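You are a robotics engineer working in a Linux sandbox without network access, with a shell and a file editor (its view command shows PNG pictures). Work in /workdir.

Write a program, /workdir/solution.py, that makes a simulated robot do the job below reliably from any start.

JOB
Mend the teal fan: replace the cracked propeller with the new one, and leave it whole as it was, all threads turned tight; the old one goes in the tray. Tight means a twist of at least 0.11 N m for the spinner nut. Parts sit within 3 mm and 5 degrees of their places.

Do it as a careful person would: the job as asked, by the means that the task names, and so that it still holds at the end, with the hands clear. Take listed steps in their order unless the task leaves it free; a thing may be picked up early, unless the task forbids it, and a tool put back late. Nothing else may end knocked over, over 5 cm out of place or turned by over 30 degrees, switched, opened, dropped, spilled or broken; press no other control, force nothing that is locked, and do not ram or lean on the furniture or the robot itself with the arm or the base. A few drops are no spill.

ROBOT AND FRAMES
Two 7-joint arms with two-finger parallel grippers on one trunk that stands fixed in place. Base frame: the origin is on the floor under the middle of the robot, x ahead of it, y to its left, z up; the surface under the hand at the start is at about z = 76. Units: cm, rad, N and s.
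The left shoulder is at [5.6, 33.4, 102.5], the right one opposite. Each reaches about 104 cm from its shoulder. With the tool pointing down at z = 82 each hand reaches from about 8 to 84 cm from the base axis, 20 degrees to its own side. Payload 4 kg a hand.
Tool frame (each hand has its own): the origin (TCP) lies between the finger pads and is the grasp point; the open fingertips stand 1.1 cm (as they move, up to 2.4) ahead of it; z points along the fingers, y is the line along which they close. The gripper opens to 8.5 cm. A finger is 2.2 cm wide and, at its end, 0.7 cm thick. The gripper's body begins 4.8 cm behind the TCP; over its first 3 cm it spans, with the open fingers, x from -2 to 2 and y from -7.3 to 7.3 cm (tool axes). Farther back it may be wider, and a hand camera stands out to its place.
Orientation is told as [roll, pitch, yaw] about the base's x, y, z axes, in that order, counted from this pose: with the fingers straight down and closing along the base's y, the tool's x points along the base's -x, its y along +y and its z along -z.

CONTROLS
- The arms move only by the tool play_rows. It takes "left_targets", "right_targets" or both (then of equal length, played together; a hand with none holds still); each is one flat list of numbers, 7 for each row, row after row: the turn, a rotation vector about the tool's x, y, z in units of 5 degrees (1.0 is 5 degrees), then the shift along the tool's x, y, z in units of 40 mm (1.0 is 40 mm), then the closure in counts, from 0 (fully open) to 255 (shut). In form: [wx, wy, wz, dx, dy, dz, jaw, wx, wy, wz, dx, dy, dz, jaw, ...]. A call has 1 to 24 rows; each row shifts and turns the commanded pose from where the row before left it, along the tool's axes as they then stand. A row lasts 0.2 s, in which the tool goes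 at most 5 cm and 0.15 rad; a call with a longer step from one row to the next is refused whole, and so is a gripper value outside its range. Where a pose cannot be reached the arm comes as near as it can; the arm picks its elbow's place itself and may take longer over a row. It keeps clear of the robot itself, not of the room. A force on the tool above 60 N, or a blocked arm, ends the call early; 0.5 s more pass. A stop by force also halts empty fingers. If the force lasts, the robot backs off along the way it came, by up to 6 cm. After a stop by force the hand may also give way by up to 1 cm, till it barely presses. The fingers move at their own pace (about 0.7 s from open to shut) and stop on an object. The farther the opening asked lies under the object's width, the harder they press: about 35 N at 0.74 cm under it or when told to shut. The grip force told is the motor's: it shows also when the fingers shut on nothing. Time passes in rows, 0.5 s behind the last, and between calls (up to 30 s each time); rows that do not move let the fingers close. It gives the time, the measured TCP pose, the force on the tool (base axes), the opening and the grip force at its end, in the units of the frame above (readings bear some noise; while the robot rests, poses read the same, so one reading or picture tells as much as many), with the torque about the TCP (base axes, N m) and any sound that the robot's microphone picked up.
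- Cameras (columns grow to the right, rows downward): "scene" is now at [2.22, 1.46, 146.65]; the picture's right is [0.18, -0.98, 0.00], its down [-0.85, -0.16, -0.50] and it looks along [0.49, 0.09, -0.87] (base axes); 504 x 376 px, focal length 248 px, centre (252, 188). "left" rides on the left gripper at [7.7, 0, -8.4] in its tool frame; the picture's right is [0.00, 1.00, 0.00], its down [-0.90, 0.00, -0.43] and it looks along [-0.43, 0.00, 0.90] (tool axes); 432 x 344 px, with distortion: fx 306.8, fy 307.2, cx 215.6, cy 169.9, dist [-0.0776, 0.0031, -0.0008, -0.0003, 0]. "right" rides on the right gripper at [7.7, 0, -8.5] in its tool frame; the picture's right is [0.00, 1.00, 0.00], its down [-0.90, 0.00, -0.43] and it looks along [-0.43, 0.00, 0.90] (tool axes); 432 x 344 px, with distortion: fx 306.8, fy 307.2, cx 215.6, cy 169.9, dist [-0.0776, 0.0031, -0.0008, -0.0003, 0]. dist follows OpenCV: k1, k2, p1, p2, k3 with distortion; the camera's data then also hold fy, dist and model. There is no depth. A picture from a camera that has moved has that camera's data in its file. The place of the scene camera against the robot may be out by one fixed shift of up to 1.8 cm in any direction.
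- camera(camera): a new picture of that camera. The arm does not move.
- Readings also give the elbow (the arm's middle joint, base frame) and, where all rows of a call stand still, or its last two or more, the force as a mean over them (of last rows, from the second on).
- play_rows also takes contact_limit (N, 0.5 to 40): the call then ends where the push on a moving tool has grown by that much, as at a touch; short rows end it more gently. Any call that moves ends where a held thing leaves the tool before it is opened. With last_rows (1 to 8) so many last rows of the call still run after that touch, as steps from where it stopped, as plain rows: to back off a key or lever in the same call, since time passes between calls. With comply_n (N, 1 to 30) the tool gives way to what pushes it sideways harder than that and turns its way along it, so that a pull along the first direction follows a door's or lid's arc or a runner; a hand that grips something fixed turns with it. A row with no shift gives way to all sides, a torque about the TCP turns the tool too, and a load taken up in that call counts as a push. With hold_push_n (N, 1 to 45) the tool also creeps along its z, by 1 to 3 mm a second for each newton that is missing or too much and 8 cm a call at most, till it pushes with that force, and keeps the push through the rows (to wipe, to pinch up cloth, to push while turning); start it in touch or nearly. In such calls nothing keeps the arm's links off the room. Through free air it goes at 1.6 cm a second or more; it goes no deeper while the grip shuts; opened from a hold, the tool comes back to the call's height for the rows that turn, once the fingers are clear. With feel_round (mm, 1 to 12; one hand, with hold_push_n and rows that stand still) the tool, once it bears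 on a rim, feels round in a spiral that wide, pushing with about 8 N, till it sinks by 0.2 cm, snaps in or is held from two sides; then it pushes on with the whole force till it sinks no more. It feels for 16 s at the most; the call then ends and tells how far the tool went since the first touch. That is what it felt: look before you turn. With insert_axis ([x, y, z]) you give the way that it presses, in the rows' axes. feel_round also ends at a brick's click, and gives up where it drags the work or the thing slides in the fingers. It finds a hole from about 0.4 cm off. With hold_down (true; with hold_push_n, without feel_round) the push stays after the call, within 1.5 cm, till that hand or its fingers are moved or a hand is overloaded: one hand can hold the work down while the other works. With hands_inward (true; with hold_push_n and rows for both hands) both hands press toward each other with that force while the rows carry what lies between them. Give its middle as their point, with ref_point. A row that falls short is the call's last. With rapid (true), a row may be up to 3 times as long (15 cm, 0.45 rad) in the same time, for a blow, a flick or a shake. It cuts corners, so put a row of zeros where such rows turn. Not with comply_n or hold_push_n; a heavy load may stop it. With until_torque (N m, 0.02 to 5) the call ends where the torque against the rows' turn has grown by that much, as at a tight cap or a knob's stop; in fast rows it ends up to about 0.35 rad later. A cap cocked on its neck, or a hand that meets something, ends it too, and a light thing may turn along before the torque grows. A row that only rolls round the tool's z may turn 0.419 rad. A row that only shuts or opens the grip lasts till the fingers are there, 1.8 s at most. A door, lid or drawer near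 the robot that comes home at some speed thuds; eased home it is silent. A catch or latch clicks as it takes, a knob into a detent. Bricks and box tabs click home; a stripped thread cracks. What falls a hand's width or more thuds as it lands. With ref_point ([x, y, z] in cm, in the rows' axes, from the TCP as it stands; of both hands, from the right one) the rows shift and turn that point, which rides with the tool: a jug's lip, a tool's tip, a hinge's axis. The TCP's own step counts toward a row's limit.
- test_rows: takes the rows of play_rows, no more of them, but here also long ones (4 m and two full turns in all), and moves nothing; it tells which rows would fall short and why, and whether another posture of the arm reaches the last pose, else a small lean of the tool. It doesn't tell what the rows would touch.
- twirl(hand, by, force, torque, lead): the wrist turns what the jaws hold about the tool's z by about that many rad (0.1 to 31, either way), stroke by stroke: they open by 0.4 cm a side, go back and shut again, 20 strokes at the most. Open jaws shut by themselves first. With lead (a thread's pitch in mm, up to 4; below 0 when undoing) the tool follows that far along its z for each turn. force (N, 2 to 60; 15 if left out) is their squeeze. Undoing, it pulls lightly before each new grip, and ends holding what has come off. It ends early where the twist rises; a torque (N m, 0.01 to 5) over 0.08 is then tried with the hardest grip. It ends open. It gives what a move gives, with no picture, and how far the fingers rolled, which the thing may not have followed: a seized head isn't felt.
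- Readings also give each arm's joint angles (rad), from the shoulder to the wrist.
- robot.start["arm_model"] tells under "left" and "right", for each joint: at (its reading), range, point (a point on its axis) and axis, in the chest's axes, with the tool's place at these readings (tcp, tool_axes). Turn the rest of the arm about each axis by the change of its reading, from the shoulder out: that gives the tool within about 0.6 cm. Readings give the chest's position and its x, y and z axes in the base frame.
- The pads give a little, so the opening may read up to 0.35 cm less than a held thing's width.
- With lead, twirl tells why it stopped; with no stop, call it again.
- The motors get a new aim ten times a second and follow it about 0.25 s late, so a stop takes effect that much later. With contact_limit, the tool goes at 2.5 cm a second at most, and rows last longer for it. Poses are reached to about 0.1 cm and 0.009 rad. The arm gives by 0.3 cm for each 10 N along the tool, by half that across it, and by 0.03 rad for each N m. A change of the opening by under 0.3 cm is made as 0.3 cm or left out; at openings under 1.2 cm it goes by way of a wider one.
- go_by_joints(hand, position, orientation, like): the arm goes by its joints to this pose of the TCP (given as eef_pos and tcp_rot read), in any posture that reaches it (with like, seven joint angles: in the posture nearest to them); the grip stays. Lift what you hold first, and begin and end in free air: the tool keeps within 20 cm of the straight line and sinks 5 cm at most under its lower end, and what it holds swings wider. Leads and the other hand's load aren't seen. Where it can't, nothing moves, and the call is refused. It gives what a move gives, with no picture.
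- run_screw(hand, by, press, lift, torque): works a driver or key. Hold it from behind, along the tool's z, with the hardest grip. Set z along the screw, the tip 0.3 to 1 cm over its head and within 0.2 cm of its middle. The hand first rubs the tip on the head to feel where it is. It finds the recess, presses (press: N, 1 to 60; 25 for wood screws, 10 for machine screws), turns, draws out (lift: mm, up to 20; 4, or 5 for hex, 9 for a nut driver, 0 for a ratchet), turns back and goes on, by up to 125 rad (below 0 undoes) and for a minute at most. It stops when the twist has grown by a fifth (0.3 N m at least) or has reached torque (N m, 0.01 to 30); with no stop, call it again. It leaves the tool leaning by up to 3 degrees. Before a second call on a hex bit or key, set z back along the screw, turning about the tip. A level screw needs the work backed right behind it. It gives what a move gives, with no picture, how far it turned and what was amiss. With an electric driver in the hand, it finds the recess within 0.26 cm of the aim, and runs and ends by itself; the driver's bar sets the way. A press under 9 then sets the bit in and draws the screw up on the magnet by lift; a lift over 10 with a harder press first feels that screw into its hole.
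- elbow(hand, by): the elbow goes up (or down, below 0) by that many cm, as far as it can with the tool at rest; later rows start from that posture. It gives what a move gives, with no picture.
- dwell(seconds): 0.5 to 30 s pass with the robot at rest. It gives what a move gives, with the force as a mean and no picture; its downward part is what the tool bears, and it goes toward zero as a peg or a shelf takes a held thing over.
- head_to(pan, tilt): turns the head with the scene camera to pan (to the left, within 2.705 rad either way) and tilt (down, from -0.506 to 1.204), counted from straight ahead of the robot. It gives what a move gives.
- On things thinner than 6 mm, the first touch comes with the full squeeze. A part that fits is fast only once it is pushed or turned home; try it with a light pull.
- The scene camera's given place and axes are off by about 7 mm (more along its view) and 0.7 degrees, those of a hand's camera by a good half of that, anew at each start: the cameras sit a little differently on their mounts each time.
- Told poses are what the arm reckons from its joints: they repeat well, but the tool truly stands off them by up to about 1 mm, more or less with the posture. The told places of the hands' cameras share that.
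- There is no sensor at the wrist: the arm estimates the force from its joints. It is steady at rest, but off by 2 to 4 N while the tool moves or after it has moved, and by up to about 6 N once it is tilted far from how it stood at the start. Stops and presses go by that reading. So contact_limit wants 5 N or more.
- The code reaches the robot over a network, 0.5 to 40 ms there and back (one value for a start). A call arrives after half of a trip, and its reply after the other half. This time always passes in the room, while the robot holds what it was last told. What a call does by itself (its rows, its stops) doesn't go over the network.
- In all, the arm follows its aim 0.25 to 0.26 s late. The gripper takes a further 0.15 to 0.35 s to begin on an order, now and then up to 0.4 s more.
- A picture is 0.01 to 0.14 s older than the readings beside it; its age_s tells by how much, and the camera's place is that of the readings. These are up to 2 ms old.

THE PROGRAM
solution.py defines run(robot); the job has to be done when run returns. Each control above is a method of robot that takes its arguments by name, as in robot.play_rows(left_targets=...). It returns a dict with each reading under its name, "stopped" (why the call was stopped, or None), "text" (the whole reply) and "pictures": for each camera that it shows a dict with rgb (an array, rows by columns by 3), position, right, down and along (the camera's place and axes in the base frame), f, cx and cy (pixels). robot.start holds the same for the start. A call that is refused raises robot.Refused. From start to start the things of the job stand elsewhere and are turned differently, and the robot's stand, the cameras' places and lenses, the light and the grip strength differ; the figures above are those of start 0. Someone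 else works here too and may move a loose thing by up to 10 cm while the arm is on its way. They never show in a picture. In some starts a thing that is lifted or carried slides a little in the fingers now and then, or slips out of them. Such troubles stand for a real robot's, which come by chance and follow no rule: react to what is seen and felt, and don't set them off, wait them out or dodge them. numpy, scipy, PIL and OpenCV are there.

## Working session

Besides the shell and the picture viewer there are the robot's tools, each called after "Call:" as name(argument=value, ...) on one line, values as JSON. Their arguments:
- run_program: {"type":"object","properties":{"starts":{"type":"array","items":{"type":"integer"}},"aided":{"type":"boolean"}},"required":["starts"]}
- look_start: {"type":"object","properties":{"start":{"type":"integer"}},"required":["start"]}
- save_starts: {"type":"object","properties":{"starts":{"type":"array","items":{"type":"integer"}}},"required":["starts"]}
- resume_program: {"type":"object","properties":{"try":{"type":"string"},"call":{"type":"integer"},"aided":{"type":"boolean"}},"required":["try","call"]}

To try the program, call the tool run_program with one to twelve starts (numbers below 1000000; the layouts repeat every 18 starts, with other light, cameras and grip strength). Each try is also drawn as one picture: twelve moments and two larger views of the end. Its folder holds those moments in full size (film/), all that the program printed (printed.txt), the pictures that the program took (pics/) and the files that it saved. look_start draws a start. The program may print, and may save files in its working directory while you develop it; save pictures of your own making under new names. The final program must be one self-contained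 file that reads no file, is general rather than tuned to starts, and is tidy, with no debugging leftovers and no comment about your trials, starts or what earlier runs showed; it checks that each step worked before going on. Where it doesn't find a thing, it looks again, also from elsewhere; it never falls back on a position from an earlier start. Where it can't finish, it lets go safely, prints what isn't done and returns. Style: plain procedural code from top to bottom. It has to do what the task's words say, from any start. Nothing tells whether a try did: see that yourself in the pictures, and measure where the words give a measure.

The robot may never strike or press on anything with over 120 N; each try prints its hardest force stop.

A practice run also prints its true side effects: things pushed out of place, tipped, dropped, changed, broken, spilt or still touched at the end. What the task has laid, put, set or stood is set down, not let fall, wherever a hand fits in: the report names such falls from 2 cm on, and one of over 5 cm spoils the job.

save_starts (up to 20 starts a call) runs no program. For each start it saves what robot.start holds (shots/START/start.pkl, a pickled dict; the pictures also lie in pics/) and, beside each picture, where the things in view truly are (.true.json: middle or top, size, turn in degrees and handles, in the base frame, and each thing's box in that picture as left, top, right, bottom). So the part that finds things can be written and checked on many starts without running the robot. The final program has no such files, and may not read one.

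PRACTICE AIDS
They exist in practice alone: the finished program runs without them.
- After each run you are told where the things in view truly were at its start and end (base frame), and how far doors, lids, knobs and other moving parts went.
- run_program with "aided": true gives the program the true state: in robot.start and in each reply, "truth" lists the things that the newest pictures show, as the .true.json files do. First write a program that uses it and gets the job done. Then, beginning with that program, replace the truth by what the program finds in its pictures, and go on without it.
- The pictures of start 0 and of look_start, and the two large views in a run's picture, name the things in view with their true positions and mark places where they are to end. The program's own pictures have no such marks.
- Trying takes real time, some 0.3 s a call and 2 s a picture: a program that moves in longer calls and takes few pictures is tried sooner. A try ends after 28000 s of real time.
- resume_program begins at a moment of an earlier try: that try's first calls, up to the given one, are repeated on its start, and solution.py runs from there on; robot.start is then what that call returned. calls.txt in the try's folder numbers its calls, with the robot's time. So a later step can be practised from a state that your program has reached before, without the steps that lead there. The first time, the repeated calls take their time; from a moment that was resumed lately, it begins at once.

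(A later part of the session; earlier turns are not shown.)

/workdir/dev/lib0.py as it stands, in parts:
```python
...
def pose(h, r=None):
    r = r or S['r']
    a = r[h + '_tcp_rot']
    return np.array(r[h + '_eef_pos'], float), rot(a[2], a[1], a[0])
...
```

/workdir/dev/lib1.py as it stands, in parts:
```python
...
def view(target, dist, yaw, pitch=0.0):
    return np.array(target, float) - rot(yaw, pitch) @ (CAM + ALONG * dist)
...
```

View /workdir/v/a.png

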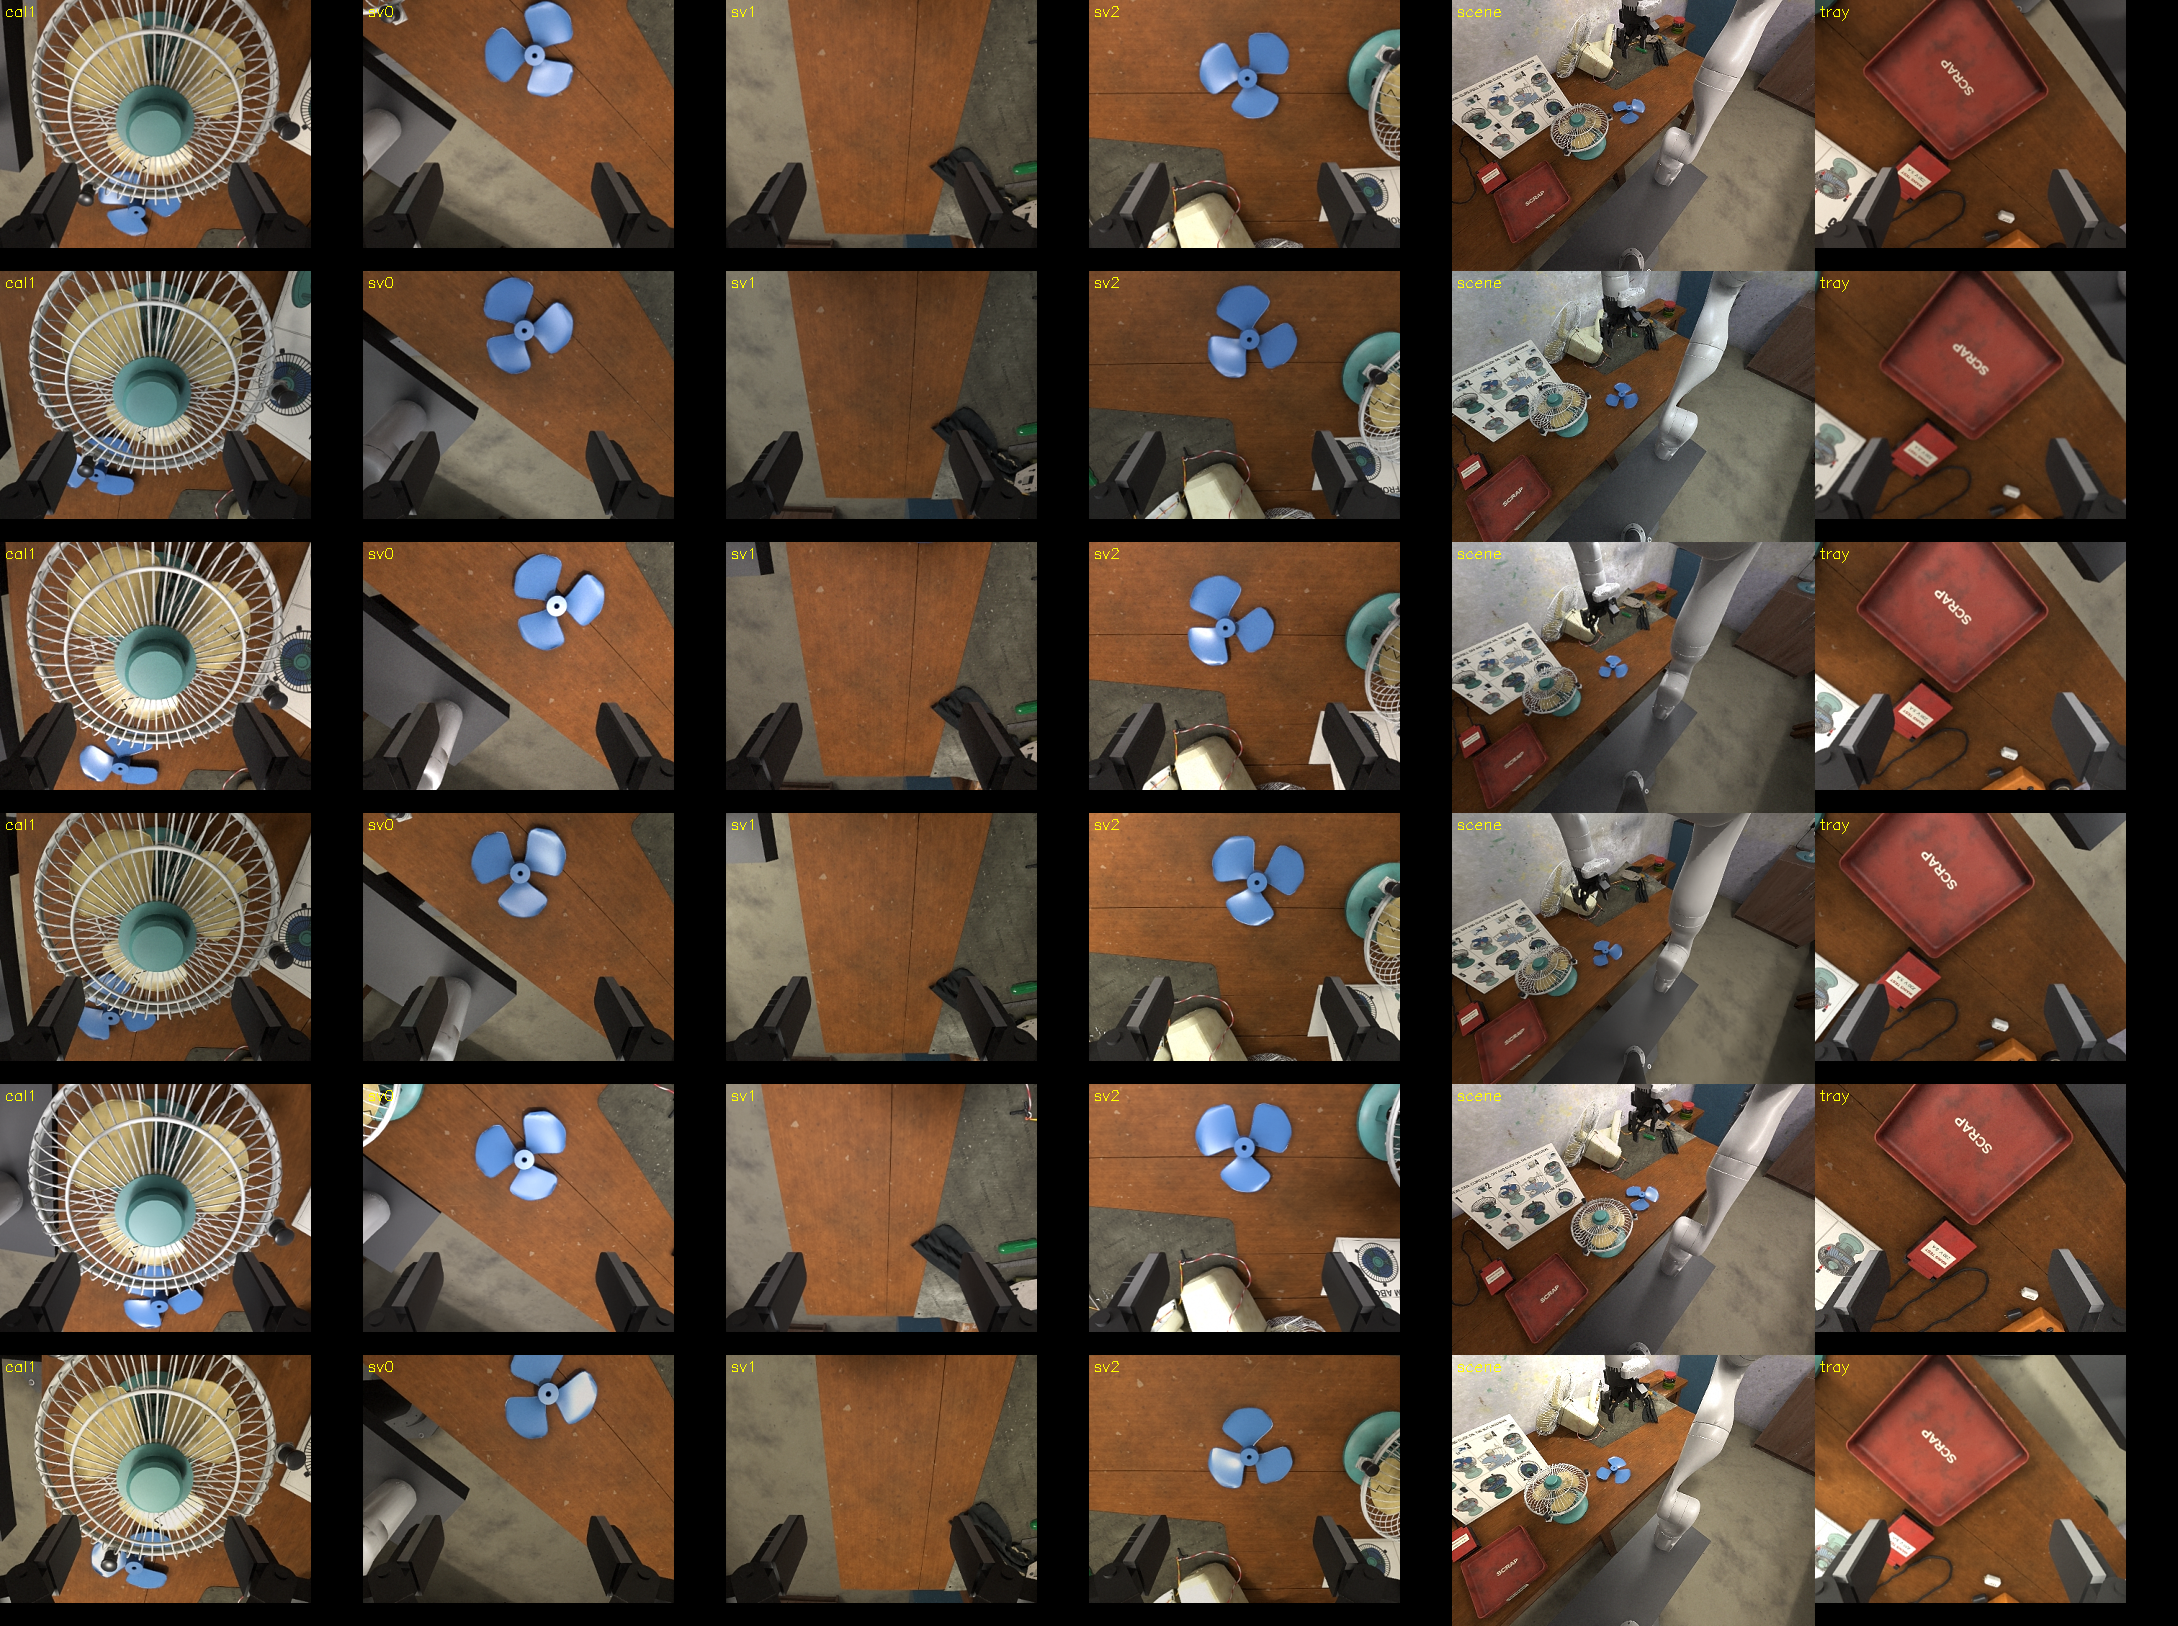

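```bash
cd /workdir; cat > dev/vis0.py <<'EOF'
import numpy as np, cv2, pickle, glob
from scipy.spatial.transform import Rotation as Rot
from scipy.optimize import least_squares

def make_view(pic, fix=np.zeros(6)):
    axes = np.array([pic['right'], pic['down'], pic['along']], float).T
    rgb = np.asarray(pic['rgb'], np.float32)
    return dict(pic=pic, rgb=rgb, at=np.array(pic['position'], float) + axes @ fix[:3],
                axes=axes @ Rot.from_rotvec(fix[3:]).as_matrix(), layers={})

def project(view, points):
    pic = view['pic']
    q = (points - view['at']) @ view['axes']
    depth = np.maximum(q[..., 2], 0.1)
    x, y = q[..., 0] / depth, q[..., 1] / depth
    k1, k2, p1, p2, k3 = pic.get('dist', (0,) * 5)
    r2 = np.minimum(x * x + y * y, 2.0)
    s = 1 + r2 * (k1 + r2 * (k2 + r2 * k3))
    u = x * s + 2 * p1 * x * y + p2 * (r2 + 2 * x * x)
    v = y * s + 2 * p2 * x * y + p1 * (r2 + 2 * y * y)
    return np.stack([pic['cx'] + pic['f'] * u, pic['cy'] + pic.get('fy', pic['f']) * v], -1), depth

def sample(img, uv, fill=0):
    return cv2.remap(img, uv.astype(np.float32), None, cv2.INTER_LINEAR, borderValue=(fill,) * 4)

def ortho(view, c, z, half, res=0.05):
    g = np.arange(-half, half + 1e-6, res)
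    X, Y = np.meshgrid(c[0] - g, c[1] - g, indexing='ij')
    return sample(view['rgb'], project(view, np.stack([X, Y, np.full_like(X, z)], -1))[0])

def load(f):
    return pickle.load(open(f, 'rb'))

def ring(r, z, width=0.0, n=72, centre=(0, 0), arc=(0, 2 * np.pi)):
    t = arc[0] + (np.arange(n) + 0.5) / n * (arc[1] - arc[0])
    return np.stack([centre[0] + r * np.cos(t), centre[1] + r * np.sin(t), np.full(n, z), -np.sin(t), np.cos(t), np.zeros(n), np.full(n, width)], 1)

def layers(view, blur):
    if blur not in view['layers']:
        img = cv2.GaussianBlur(view['rgb'], (0, 0), blur)
        white = np.log(img.min(2) + 25)
        soft = np.log(img + 25)
        view['layers'][blur] = white, cv2.Sobel(soft, cv2.CV_32F, 1, 0) / 8, cv2.Sobel(soft, cv2.CV_32F, 0, 1) / 8
    return view['layers'][blur]

def response(view, model, poses, blur):
    R = Rot.from_euler('zyx', poses[:, :2:-1]).as_matrix().transpose(0, 2, 1)
    P = model[:, :3] @ R + poses[:, None, :3]
    uv, depth = project(view, P)
    t = project(view, P + 0.05 * model[:, 3:6] @ R)[0] - uv
    n = t[..., ::-1] * [1, -1] / (np.linalg.norm(t, axis=-1, keepdims=True) + 1e-9)
    white, gx, gy = layers(view, blur)
    out = np.zeros(uv.shape[:2])
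    wire = model[:, 6] > 0
    if wire.any():
        side = n[:, wire] * (0.5 * model[wire, 6] * view['pic']['f'] / depth[:, wire] + blur + 0.7)[..., None]
        u = uv[:, wire]
        mid = sample(white, u + 0.2 * side) + sample(white, u - 0.2 * side)
        a, b = sample(white, u + side, 9), sample(white, u - side, 9)
        out[:, wire] = np.tanh(np.maximum(mid - a - b - 0.3 * np.abs(a - b), 0) / 0.8)
    if (~wire).any():
        g = sample(gx, uv[:, ~wire]) * n[:, ~wire, :1] + sample(gy, uv[:, ~wire]) * n[:, ~wire, 1:]
        g = np.linalg.norm(g, axis=-1) * (blur + 0.7)
        out[:, ~wire] = g / (g + 0.1)
    return out

def fit(views, model, pose, spread, blurs=(2.5, 1.5, 1.0, 0.7), count=400, rounds=4):
    rng = np.random.default_rng(0)
    mean, cov = np.array(pose, float), np.diag(np.square(spread, dtype=float))
    for stage, blur in enumerate(blurs):
        for i in range(rounds):
            poses = rng.multivariate_normal(mean, cov, count * (4 if stage + i == 0 else 1), method='eigh')
            score = sum(response(v, model, poses, blur).mean(1) for v in views)
            best = poses[np.argsort(-score)[:count // 16]]
            mean, cov = best.mean(0), 1.6 * np.cov(best.T)
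    return mean, np.mean([response(v, model, mean[None], blurs[-1]).mean() for v in views])

def draw(view, model, pose, k=3, box=None):
    im = cv2.resize(view['rgb'].astype(np.uint8)[..., ::-1].copy(), None, fx=k, fy=k, interpolation=cv2.INTER_CUBIC)
    P = model[:, :3] @ Rot.from_euler('zyx', pose[:2:-1]).as_matrix().T + pose[:3]
    uv = project(view, P)[0]
    for u in uv:
        cv2.circle(im, (int(((u[0] + .5) * k - .5) * 16), int(((u[1] + .5) * k - .5) * 16)), 16, (0, 0, 255), -1, cv2.LINE_AA, 4)
    if box:
        c = ((uv.mean(0) + .5) * k).astype(int); im = cv2.copyMakeBorder(im, box, box, box, box, 0)[c[1]:c[1] + 2 * box, c[0]:c[0] + 2 * box]
    return im

def axis(truth):
    f = [t for t in truth if t['name'] in ('teal fan', 'wire dome')][0]; a = np.radians(f['yaw'] + 90)
    return np.array(f['centre'][:2]) - 0.97 * np.array([np.cos(a), np.sin(a)]), a
EOF
cat > dev/g1.py <<'EOF'
from vis0 import *
import time
sets = {d: sorted(glob.glob(d + '/cal?.pkl')) for d in sorted(glob.glob('../runs/013*'))}
sets['0'] = sorted(glob.glob('../runs/006_start0/cal?.pkl')) + ['../runs/006_start0/dome_pre.pkl', '../runs/006_start0/dome_pre2.pkl', '../runs/002_start0/fan_top.pkl']
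for name, fs in sets.items():
    ds = [load(f) for f in fs]
    c, a = axis(ds[0]['truth'])
    fix = np.zeros(6); r = 7.4
    poses = [np.r_[c, 95.3, 0, 0, 0] for d in ds]
    for it in range(3):
        t0 = time.time()
        obs = []
        for i, d in enumerate(ds):
            v = make_view(d['pic'], fix)
            p, s = fit([v], ring(r, 0, 0.3), poses[i], [.4, .4, .4, 0, 0, 0] if it == 0 else [.1, .1, .1, 0, 0, 0], blurs=(2.5, 1.5, 1.0, 0.7) if it == 0 else (1.0, 0.7))
            obs.append((p[:3] - v['at']) @ v['axes'])
        def res(x):
            out = []
            for d, o in zip(ds, obs):
                v = make_view(d['pic'], x[:6]); out.append(v['at'] + v['axes'] @ o * x[9] - x[6:9])
            return np.r_[np.ravel(out) / 0.03, x[:3] / 0.3, x[3:6] / 0.007]
        x = least_squares(res, np.r_[fix, c, 95.3, 1]).x
        fix = x[:6]; r *= x[9]; poses = [np.r_[x[6:9], 0, 0, 0]] * len(ds)
    print(name[-8:], np.round(fix[:3], 2), np.round(np.degrees(fix[3:]), 2), 'c', np.round(x[6:9] - [*c, 0], 2), 'r', round(r, 3), 'score', round(s, 2), 'res', np.round(np.abs(res(x)[:-6]).reshape(-1, 3).max(0) * 0.03, 3), round(time.time() - t0, 1))
    if name == '0': np.save('fix0.npy', fix)
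EOF
cd dev; python3 g1.py
```

```text
3_start1 [ 0.05 -0.27 -0.13] [-0.29  0.11 -0.07] c [-5.00e-02  4.00e-02  9.54e+01] r 7.001 score 0.75 res [0.013 0.011 0.018] 0.8
_start13 [ 0.36 -0.24 -0.13] [-0.69 -0.05  0.3 ] c [-3.000e-02  1.000e-02  9.534e+01] r 6.977 score 0.77 res [0.021 0.028 0.04 ] 0.8
_start17 [0.04 0.19 0.09] [-0.25  0.16  0.13] c [ 4.000e-02 -6.000e-02  9.596e+01] r 6.999 score 0.75 res [0.014 0.006 0.026] 0.8
3_start4 [-0.27 -0.32 -0.13] [-0.03  0.39 -0.09] c [-7.000e-02 -3.000e-02  9.535e+01] r 6.97 score 0.76 res [0.021 0.022 0.042] 0.8
3_start7 [-0.06 -0.2  -0.09] [ 0.34  0.09 -0.08] c [-4.000e-02 -4.000e-02  9.574e+01] r 6.998 score 0.73 res [0.015 0.017 0.029] 0.9
3_start9 [ 0.19 -0.39 -0.2 ] [ 0.05 -0.03 -0.22] c [ 3.000e-02 -1.000e-02  9.494e+01] r 6.993 score 0.72 res [0.021 0.016 0.014] 0.9
0 [ 0.67 -0.1   0.48] [-0.28 -0.41 -0.05] c [ 5.000e-02 -1.400e-01  9.563e+01] r 7.004 score 0.8 res [0.032 0.02  0.049] 1.2
```

```bash
cd /workdir && ls && ls dev runs && cat dev/lib1.py && cat dev/vis0.py && cat dev/g1.py
```

```text
dev
pics
runs
shots
solution.py
start0
v
dev:
e1.py
e10.py
e2.py
e3.py
e4.py
e5.py
e6.py
e7.py
e8.py
e9.py
fix0.npy
g1.py
lib0.py
lib1.py
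mont.py
rect.py
vis0.py

runs:
002_start0
003_start0
004_start0
005_start0
006_start0
007_start0
008_start0
009_start0
010_start0
011_start0
012_start0
013_start1
013_start13
013_start17
013_start4
013_start7
013_start9
import numpy as np, cv2, pickle, json
from scipy.spatial.transform import Rotation as Rot
DOWN = np.diag([-1.0, 1.0, -1.0])
S = {}
H = 'right'
def rot(yaw=0.0, pitch=0.0, roll=0.0):
    return Rot.from_euler('xyz', [roll, pitch, yaw]).as_matrix() @ DOWN
def meas(h=H):
    r = S['r']; a = r[h + '_tcp_rot']
    return np.array(r[h + '_eef_pos'], float), a
def call(name, **k):
    r = getattr(S['robot'], name)(**k)
    if 'left_eef_pos' in r: S['r'] = r
    if 'truth' in r and r['truth']: S['truth'] = r['truth']
    return r
def sync(h=H):
    p, a = meas(h)
    yaw = a[2]
    q7 = S['r'][h + '_joint angles'][6]
    guess = q7 - 2.47 if h == 'right' else 2.47 - q7
    yaw += 2 * np.pi * np.round((guess - yaw) / (2 * np.pi))
    S['cmd'][h] = np.array([*p, a[0], a[1], yaw])
def rows(a, b, jaw, step=3.0, turn=0.13):
    n = int(max(1, np.ceil(np.linalg.norm(b[:3] - a[:3]) / step), np.ceil(np.linalg.norm(b[3:] - a[3:]) / turn)))
    out = []
    for i in range(n):
        u, v = a + (b - a) * i / n, a + (b - a) * (i + 1) / n
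        A, B = rot(u[5], u[4], u[3]), rot(v[5], v[4], v[3])
        out.append([*(np.degrees(Rot.from_matrix(A.T @ B).as_rotvec()) / 5), *(A.T @ (v[:3] - u[:3]) / 4), jaw])
    return out
def play(h, rs, **k):
    for i in range(0, len(rs), 24):
        r = call('play_rows', **{h + '_targets': [float(v) for x in rs[i:i + 24] for v in x]}, **k)
        if r['stopped']: break
    return r
def extra(r):
    keys = ('t:', 'left_', 'right_', 'chest', 'head pan', 'right joints', 'left joints', 'stops so')
    return [l[:200] for l in r['text'].split('\n') if not l.startswith(keys)]
def state(tag, r, h=H):
    print(tag, r[h + '_eef_pos'], r[h + '_tcp_rot'], 'F', r[h + '_wrist_force'], 'M', r[h+'_moment'], 'w', r[h+'_width'], r[h+'_finger_force'], *extra(r))
def move(p, yaw=None, pitch=0.0, roll=0.0, h=H, step=3.0, turn=0.13, settle=0, quiet=False, **k):
    a = S['cmd'][h]
    b = np.array([*p, roll, pitch, a[5] if yaw is None else yaw], float)
    r = play(h, rows(a, b, S['jaw'][h], step, turn) + [[0] * 6 + [S['jaw'][h]]] * settle, **k)
    S['cmd'][h] = b
    err = np.linalg.norm(meas(h)[0] - b[:3])
    if not quiet or err > 0.3: state(f'move {np.round(b[:3], 2)}', r, h)
    if r['stopped']: sync(h)
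    if (r['stopped'] and 'contact_limit' not in k) or (err > 1.5 and not r['stopped'] and 'hold_push_n' not in k): raise RuntimeError('blocked')
    return r
def go(p, yaw=None, **k): return move(p, yaw, quiet=True, settle=2, **k)
def grip(jaw, h=H):
    S['jaw'][h] = jaw
    r = play(h, [[0, 0, 0, 0, 0, 0, jaw]])
    state(f'grip {jaw:.0f}', r, h)
    return r
def snap(name, cam=H):
    r = call('camera', camera=cam)
    pic = r['pictures'][cam]
    pickle.dump({'pic': pic, 'r': {k: v for k, v in S['r'].items() if k != 'pictures'}, 'truth': r.get('truth')}, open(name + '.pkl', 'wb'))
    return pic
def begin(robot, jaw=0):
    S['robot'] = robot; S['r'] = robot.start; S['jaw'] = {'left': 0, 'right': jaw}; S['cmd'] = {}
    S['truth'] = robot.start.get('truth')
    sync('left'); sync('right')
def jaw_for(w): return float(np.clip(255 * (1 - w / 8.55), 0, 255))
def tr(name):
    return [t for t in S['truth'] if t['name'] == name and 'centre' in t]
def show(*names):
    for t in S['truth']:
        if t['name'] in names: print('   TRUE', t['name'], t.get('centre'), t.get('yaw'), t.get('tilt'), t.get('foot_top_z'), t.get('now', ''))
CAM = np.array([7.7, 0, -8.45]); ALONG = np.array([-0.432, 0, 0.902])
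def view(target, dist, yaw, pitch=0.0):
    return np.array(target, float) - rot(yaw, pitch) @ (CAM + ALONG * dist)
def spin(d, jaw, per=0.2):
    n = int(np.ceil(abs(d) / per))
    return [[0, 0, -np.degrees(d / n) / 5, 0, 0, 0, jaw]] * n
def axis():
    f = tr('teal fan')[0]; a = np.radians(f['yaw'] + 90)
    return np.array(f['centre'][:2]) - 0.97 * np.array([np.cos(a), np.sin(a)]), a
def hub(name):
    f = tr(name)[0]; a = np.radians(f['yaw'])
    return np.array(f['centre'][:2]) - np.array([[np.cos(a), -np.sin(a)], [np.sin(a), np.cos(a)]]) @ [0.97, 0.05]
def resync(n=3):
    p = S['cmd'][H].copy(); e = []
    for d in (1, 0, 1, 0)[:n + 1]:
        go(p[:3] + [0, 0, d]); e.append(meas()[0] - S['cmd'][H][:3])
    S['cmd'][H][:3] += np.mean(e, 0)
import numpy as np, cv2, pickle, glob
from scipy.spatial.transform import Rotation as Rot
from scipy.optimize import least_squares

def make_view(pic, fix=np.zeros(6)):
    axes = np.array([pic['right'], pic['down'], pic['along']], float).T
    rgb = np.asarray(pic['rgb'], np.float32)
    return dict(pic=pic, rgb=rgb, at=np.array(pic['position'], float) + axes @ fix[:3],
                axes=axes @ Rot.from_rotvec(fix[3:]).as_matrix(), layers={})

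def project(view, points):
    pic = view['pic']
    q = (points - view['at']) @ view['axes']
    depth = np.maximum(q[..., 2], 0.1)
    x, y = q[..., 0] / depth, q[..., 1] / depth
    k1, k2, p1, p2, k3 = pic.get('dist', (0,) * 5)
    r2 = np.minimum(x * x + y * y, 2.0)
    s = 1 + r2 * (k1 + r2 * (k2 + r2 * k3))
    u = x * s + 2 * p1 * x * y + p2 * (r2 + 2 * x * x)
    v = y * s + 2 * p2 * x * y + p1 * (r2 + 2 * y * y)
    return np.stack([pic['cx'] + pic['f'] * u, pic['cy'] + pic.get('fy', pic['f']) * v], -1), depth

def sample(img, uv, fill=0):
    return cv2.remap(img, uv.astype(np.float32), None, cv2.INTER_LINEAR, borderValue=(fill,) * 4)

def ortho(view, c, z, half, res=0.05):
    g = np.arange(-half, half + 1e-6, res)
    X, Y = np.meshgrid(c[0] - g, c[1] - g, indexing='ij')
    return sample(view['rgb'], project(view, np.stack([X, Y, np.full_like(X, z)], -1))[0])

def load(f):
    return pickle.load(open(f, 'rb'))

def ring(r, z, width=0.0, n=72, centre=(0, 0), arc=(0, 2 * np.pi)):
    t = arc[0] + (np.arange(n) + 0.5) / n * (arc[1] - arc[0])
    return np.stack([centre[0] + r * np.cos(t), centre[1] + r * np.sin(t), np.full(n, z), -np.sin(t), np.cos(t), np.zeros(n), np.full(n, width)], 1)

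def layers(view, blur):
    if blur not in view['layers']:
        img = cv2.GaussianBlur(view['rgb'], (0, 0), blur)
        white = np.log(img.min(2) + 25)
        soft = np.log(img + 25)
        view['layers'][blur] = white, cv2.Sobel(soft, cv2.CV_32F, 1, 0) / 8, cv2.Sobel(soft, cv2.CV_32F, 0, 1) / 8
    return view['layers'][blur]

def response(view, model, poses, blur):
    R = Rot.from_euler('zyx', poses[:, :2:-1]).as_matrix().transpose(0, 2, 1)
    P = model[:, :3] @ R + poses[:, None, :3]
    uv, depth = project(view, P)
    t = project(view, P + 0.05 * model[:, 3:6] @ R)[0] - uv
    n = t[..., ::-1] * [1, -1] / (np.linalg.norm(t, axis=-1, keepdims=True) + 1e-9)
    white, gx, gy = layers(view, blur)
    out = np.zeros(uv.shape[:2])
    wire = model[:, 6] > 0
    if wire.any():
        side = n[:, wire] * (0.5 * model[wire, 6] * view['pic']['f'] / depth[:, wire] + blur + 0.7)[..., None]
        u = uv[:, wire]
        mid = sample(white, u + 0.2 * side) + sample(white, u - 0.2 * side)
        a, b = sample(white, u + side, 9), sample(white, u - side, 9)
        out[:, wire] = np.tanh(np.maximum(mid - a - b - 0.3 * np.abs(a - b), 0) / 0.8)
    if (~wire).any():
        g = sample(gx, uv[:, ~wire]) * n[:, ~wire, :1] + sample(gy, uv[:, ~wire]) * n[:, ~wire, 1:]
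        g = np.linalg.norm(g, axis=-1) * (blur + 0.7)
        out[:, ~wire] = g / (g + 0.1)
    return out

def fit(views, model, pose, spread, blurs=(2.5, 1.5, 1.0, 0.7), count=400, rounds=4):
    rng = np.random.default_rng(0)
    mean, cov = np.array(pose, float), np.diag(np.square(spread, dtype=float))
    for stage, blur in enumerate(blurs):
        for i in range(rounds):
            poses = rng.multivariate_normal(mean, cov, count * (4 if stage + i == 0 else 1), method='eigh')
            score = sum(response(v, model, poses, blur).mean(1) for v in views)
            best = poses[np.argsort(-score)[:count // 16]]
            mean, cov = best.mean(0), 1.6 * np.cov(best.T)
    return mean, np.mean([response(v, model, mean[None], blurs[-1]).mean() for v in views])

def draw(view, model, pose, k=3, box=None):
    im = cv2.resize(view['rgb'].astype(np.uint8)[..., ::-1].copy(), None, fx=k, fy=k, interpolation=cv2.INTER_CUBIC)
    P = model[:, :3] @ Rot.from_euler('zyx', pose[:2:-1]).as_matrix().T + pose[:3]
    uv = project(view, P)[0]
    for u in uv:
        cv2.circle(im, (int(((u[0] + .5) * k - .5) * 16), int(((u[1] + .5) * k - .5) * 16)), 16, (0, 0, 255), -1, cv2.LINE_AA, 4)
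    if box:
        c = ((uv.mean(0) + .5) * k).astype(int); im = cv2.copyMakeBorder(im, box, box, box, box, 0)[c[1]:c[1] + 2 * box, c[0]:c[0] + 2 * box]
    return im

def axis(truth):
    f = [t for t in truth if t['name'] in ('teal fan', 'wire dome')][0]; a = np.radians(f['yaw'] + 90)
    return np.array(f['centre'][:2]) - 0.97 * np.array([np.cos(a), np.sin(a)]), a
from vis0 import *
import time
sets = {d: sorted(glob.glob(d + '/cal?.pkl')) for d in sorted(glob.glob('../runs/013*'))}
sets['0'] = sorted(glob.glob('../runs/006_start0/cal?.pkl')) + ['../runs/006_start0/dome_pre.pkl', '../runs/006_start0/dome_pre2.pkl', '../runs/002_start0/fan_top.pkl']
for name, fs in sets.items():
    ds = [load(f) for f in fs]
    c, a = axis(ds[0]['truth'])
    fix = np.zeros(6); r = 7.4
    poses = [np.r_[c, 95.3, 0, 0, 0] for d in ds]
    for it in range(3):
        t0 = time.time()
        obs = []
        for i, d in enumerate(ds):
            v = make_view(d['pic'], fix)
            p, s = fit([v], ring(r, 0, 0.3), poses[i], [.4, .4, .4, 0, 0, 0] if it == 0 else [.1, .1, .1, 0, 0, 0], blurs=(2.5, 1.5, 1.0, 0.7) if it == 0 else (1.0, 0.7))
            obs.append((p[:3] - v['at']) @ v['axes'])
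        def res(x):
            out = []
            for d, o in zip(ds, obs):
                v = make_view(d['pic'], x[:6]); out.append(v['at'] + v['axes'] @ o * x[9] - x[6:9])
            return np.r_[np.ravel(out) / 0.03, x[:3] / 0.3, x[3:6] / 0.007]
        x = least_squares(res, np.r_[fix, c, 95.3, 1]).x
        fix = x[:6]; r *= x[9]; poses = [np.r_[x[6:9], 0, 0, 0]] * len(ds)
    print(name[-8:], np.round(fix[:3], 2), np.round(np.degrees(fix[3:]), 2), 'c', np.round(x[6:9] - [*c, 0], 2), 'r', round(r, 3), 'score', round(s, 2), 'res', np.round(np.abs(res(x)[:-6]).reshape(-1, 3).max(0) * 0.03, 3), round(time.time() - t0, 1))
    if name == '0': np.save('fix0.npy', fix)
```

```bash
cd /workdir && cat dev/e10.py && cat dev/e9.py && cat dev/mont.py && cat dev/rect.py && ls runs/013_start1 runs/012_start0 runs/011_start0 runs/009_start0 runs/007_start0 runs/006_start0
```

```text
def run(robot):
    begin(robot)
    c, a = axis()
    p = S['cmd']['left']
    go([p[0], p[1], max(p[2], 110)], h='left')
    go([32, 42, 110], 0.8, h='left')
    for i, (yaw, z) in enumerate(((-0.4, 110), (-1.4, 103), (-2.4, 110), (-3.4, 103), (-4.4, 110))):
        go([*c, z], yaw); snap(f'cal{i}')
    go([c[0] + 4, c[1] - 6, 108], -3.14); snap('cal5')
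    go([40, c[1] - 28, 112], -2.4); snap('sv0')
    go([40, c[1] - 52, 112], -1.57); snap('sv1')
    go([40, c[1] - 30, 112], -0.0); snap('sv2')
    call('head_to', pan=-0.8, tilt=1.0)
    snap('scene', 'scene')
    go([35, c[1] + 32, 106], 0.8, h='left'); snap('tray', 'left')
def run(robot):
    begin(robot, 255); resync()
    c, a = axis()
    c = np.array([38.93, 3.80])
    go([*c, 97.5], -0.8)
    for off in ([0.15, 0], [0.25, 0], [0, -0.2], [-0.2, 0], [0, 0]):
        p = c + off
        go([*p, 97.3])
        print('OFFSET', off)
        move([*p, 95.5], step=0.15, contact_limit=6)
    snap('n_on'); show('spinner nut', 'teal fan')
    op = jaw_for(4.6)
    r = play(H, [[0] * 6 + [255]] + spin(-3.6, 255, 0.2) + [[0] * 6 + [255]], hold_push_n=4); state('first', r)
    sync(); S['jaw'][H] = 255
    p = S['cmd'][H][:3].copy()
    move(p + [0, 0, 0.6], step=0.1, contact_limit=5)
    snap('n_first'); show('spinner nut', 'teal fan')
    grip(op)
    resync()
    z = 95.8
    for i in range(7):
        per = (0.2, 0.26)[i % 2]
        go([*c, z], -0.7, turn=0.14)
        r = play(H, [[0] * 6 + [255]] + spin(-3.8, 255, per) + [[0] * 6 + [255]])
        state('turn', r); print('    ', r['right_joint angles'], r['t'])
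        S['cmd'][H][5] -= 3.8; z -= 0.076
        grip(op)
        snap(f'n_s{i}'); show('spinner nut', 'teal fan')
    go([*c, z], -0.7, turn=0.14)
    r = call('twirl', hand=H, by=12, force=20, lead=1.25, torque=0.16)
    state('twirl', r); print(r['t'], r['text'])
    snap('n_tight'); show('spinner nut', 'teal fan', 'new propeller')
    r = call('twirl', hand=H, by=2, force=20, lead=1.25, torque=0.25)
    state('twirl', r); print(r['t'])
    snap('n_tight2'); show('spinner nut', 'teal fan', 'new propeller')
    sync(); S['jaw'][H] = op
    go([*c, 103]); grip(40); resync()
    go([*c, 108], -1.57); snap('f_far')
    d = np.array([40.1, -52.0])
    go([*d, 103]); snap('d_far'); go([*d, 90]); snap('d_pre')
    f = tr('wire dome')[0]; ad = np.radians(f['yaw'] + 90); d = np.array(f['centre'][:2]) - 0.97 * np.array([np.cos(ad), np.sin(ad)])
    go([*d, 82.5], -np.pi + ad); grip(255); snap('d_grip')
    go([*d, 103]); c, a = axis()
    go([*c, 103], -np.pi + a); go([*c, 100.8]); snap('d_over'); show('wire dome', 'teal fan')
import sys, pickle, numpy as np, cv2
def mont(files, out, cols=3, scale=1.5):
    ims=[]
    for f in files:
        if f.endswith('.pkl'):
            d=pickle.load(open(f,'rb')); im=d['pic']['rgb'][...,::-1].copy()
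        else: im=cv2.imread(f)
        im=cv2.resize(im,None,fx=scale,fy=scale,interpolation=cv2.INTER_CUBIC)
        cv2.putText(im,f.split('/')[-1][:-4],(4,16),cv2.FONT_HERSHEY_SIMPLEX,0.5,(0,255,255),1)
        ims.append(im)
    H=max(i.shape[0] for i in ims); W=max(i.shape[1] for i in ims)
    rows=(len(ims)+cols-1)//cols
    M=np.zeros((rows*H,cols*W,3),np.uint8)
    for k,i in enumerate(ims): M[k//cols*H:k//cols*H+i.shape[0],k%cols*W:k%cols*W+i.shape[1]]=i
    cv2.imwrite(out,M)
if __name__=='__main__':
    mont(sys.argv[4:], sys.argv[1], int(sys.argv[2]), float(sys.argv[3]))
import pickle, numpy as np, cv2, json
ims=[]
for i in (0,2,7,9,13,15):
    s=pickle.load(open(f'shots/{i}/start.pkl','rb')); p=s['pictures']['scene']
    k=4
    xs=np.arange(100,10,-1/k); ys=np.arange(80,-110,-1/k)
    X,Y=np.meshgrid(xs,ys,indexing='ij')
    P=np.stack([X,Y,np.full_like(X,76)],-1)-p['position']
    z=P@p['along']; u=p['cx']+p['f']*(P@p['right'])/z; v=p['cy']+p['f']*(P@p['down'])/z
    im=cv2.remap(p['rgb'][...,::-1].copy(),u.astype('f4'),v.astype('f4'),cv2.INTER_CUBIC)
    for x in range(20,100,10):
        cv2.line(im,(0,(100-x)*k),(8,(100-x)*k),(255,255,255)); cv2.putText(im,str(x),(10,(100-x)*k+4),0,0.4,(0,255,255))
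        for y in range(-100,80,10): cv2.circle(im,((80-y)*k,(100-x)*k),1,(255,255,255),-1)
    for y in range(-100,80,20): cv2.putText(im,str(y),((80-y)*k-10,355),0,0.4,(0,255,255))
    for o in json.load(open(f'shots/{i}/pics/000_scene.true.json'))['things']:
        if o['name']=='teal fan': cv2.circle(im,(int((80-o['centre'][1])*k),int((100-o['centre'][0]+1)*k)),int(13.7*k),(0,255,0),1)
    ims.append(im)
cv2.imwrite('v/a.png',np.vstack([np.hstack(ims[i:i+2]) for i in (0,2,4)]))
runs/006_start0:
c0_down.pkl
c0_grip.pkl
c0_pre.pkl
c0_up.pkl
c1_down.pkl
c1_grip.pkl
c1_pre.pkl
c1_up.pkl
c2_down.pkl
c2_grip.pkl
c2_pre.pkl
c2_up.pkl
cal0.pkl
cal1.pkl
cal2.pkl
cal3.pkl
cal4.pkl
calls.txt
dome_pre.pkl
dome_pre2.pkl
dome_touch.pkl
film
film.png
pics
printed.txt
solution.py

runs/007_start0:
calls.txt
d_down.pkl
d_down2.pkl
d_grip.pkl
d_up.pkl
d_up2.pkl
d_up3.pkl
film
film.png
n_at.pkl
n_far.pkl
n_grip.pkl
n_pre.pkl
n_t1.pkl
pics
printed.txt
solution.py

runs/009_start0:
calls.txt
film
film.png
n_down.pkl
n_up1.pkl
p_pre.pkl
p_pre2.pkl
p_touch2.0.pkl
p_touch2.26.pkl
p_touch2.52.pkl
p_touch2.78.pkl
p_touch3.04.pkl
pics
printed.txt
solution.py

runs/011_start0:
calls.txt
film
film.png
l_far.pkl
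l_pre.pkl
n_grip.pkl
n_over.pkl
n_pre.pkl
np_at.pkl
np_done.pkl
np_far.pkl
np_feel.pkl
np_grip.pkl
np_home.pkl
np_over.pkl
np_pre.pkl
np_t-0.2_0.pkl
np_t0.1_0.pkl
np_t0.2_0.pkl
np_t0.3_0.pkl
np_t0_-0.15.pkl
np_t0_-0.25.pkl
np_t0_0.pkl
np_up.pkl
p_down.pkl
p_down2.pkl
p_grip.pkl
p_over.pkl
p_up.pkl
pics
printed.txt
s_a.pkl
s_b.pkl
s_c.pkl
s_d.pkl
solution.py

runs/012_start0:
calls.txt
d_far.pkl
d_grip.pkl
d_over.pkl
d_pre.pkl
f_far.pkl
film
film.png
n_first.pkl
n_on.pkl
n_s0.pkl
n_s1.pkl
n_s2.pkl
n_s3.pkl
n_s4.pkl
n_s5.pkl
n_s6.pkl
n_tight.pkl
n_tight2.pkl
pics
printed.txt
solution.py

runs/013_start1:
cal0.pkl
cal1.pkl
cal2.pkl
cal3.pkl
cal4.pkl
cal5.pkl
calls.txt
film
film.png
pics
printed.txt
scene.pkl
solution.py
sv0.pkl
sv1.pkl
sv2.pkl
tray.pkl
```

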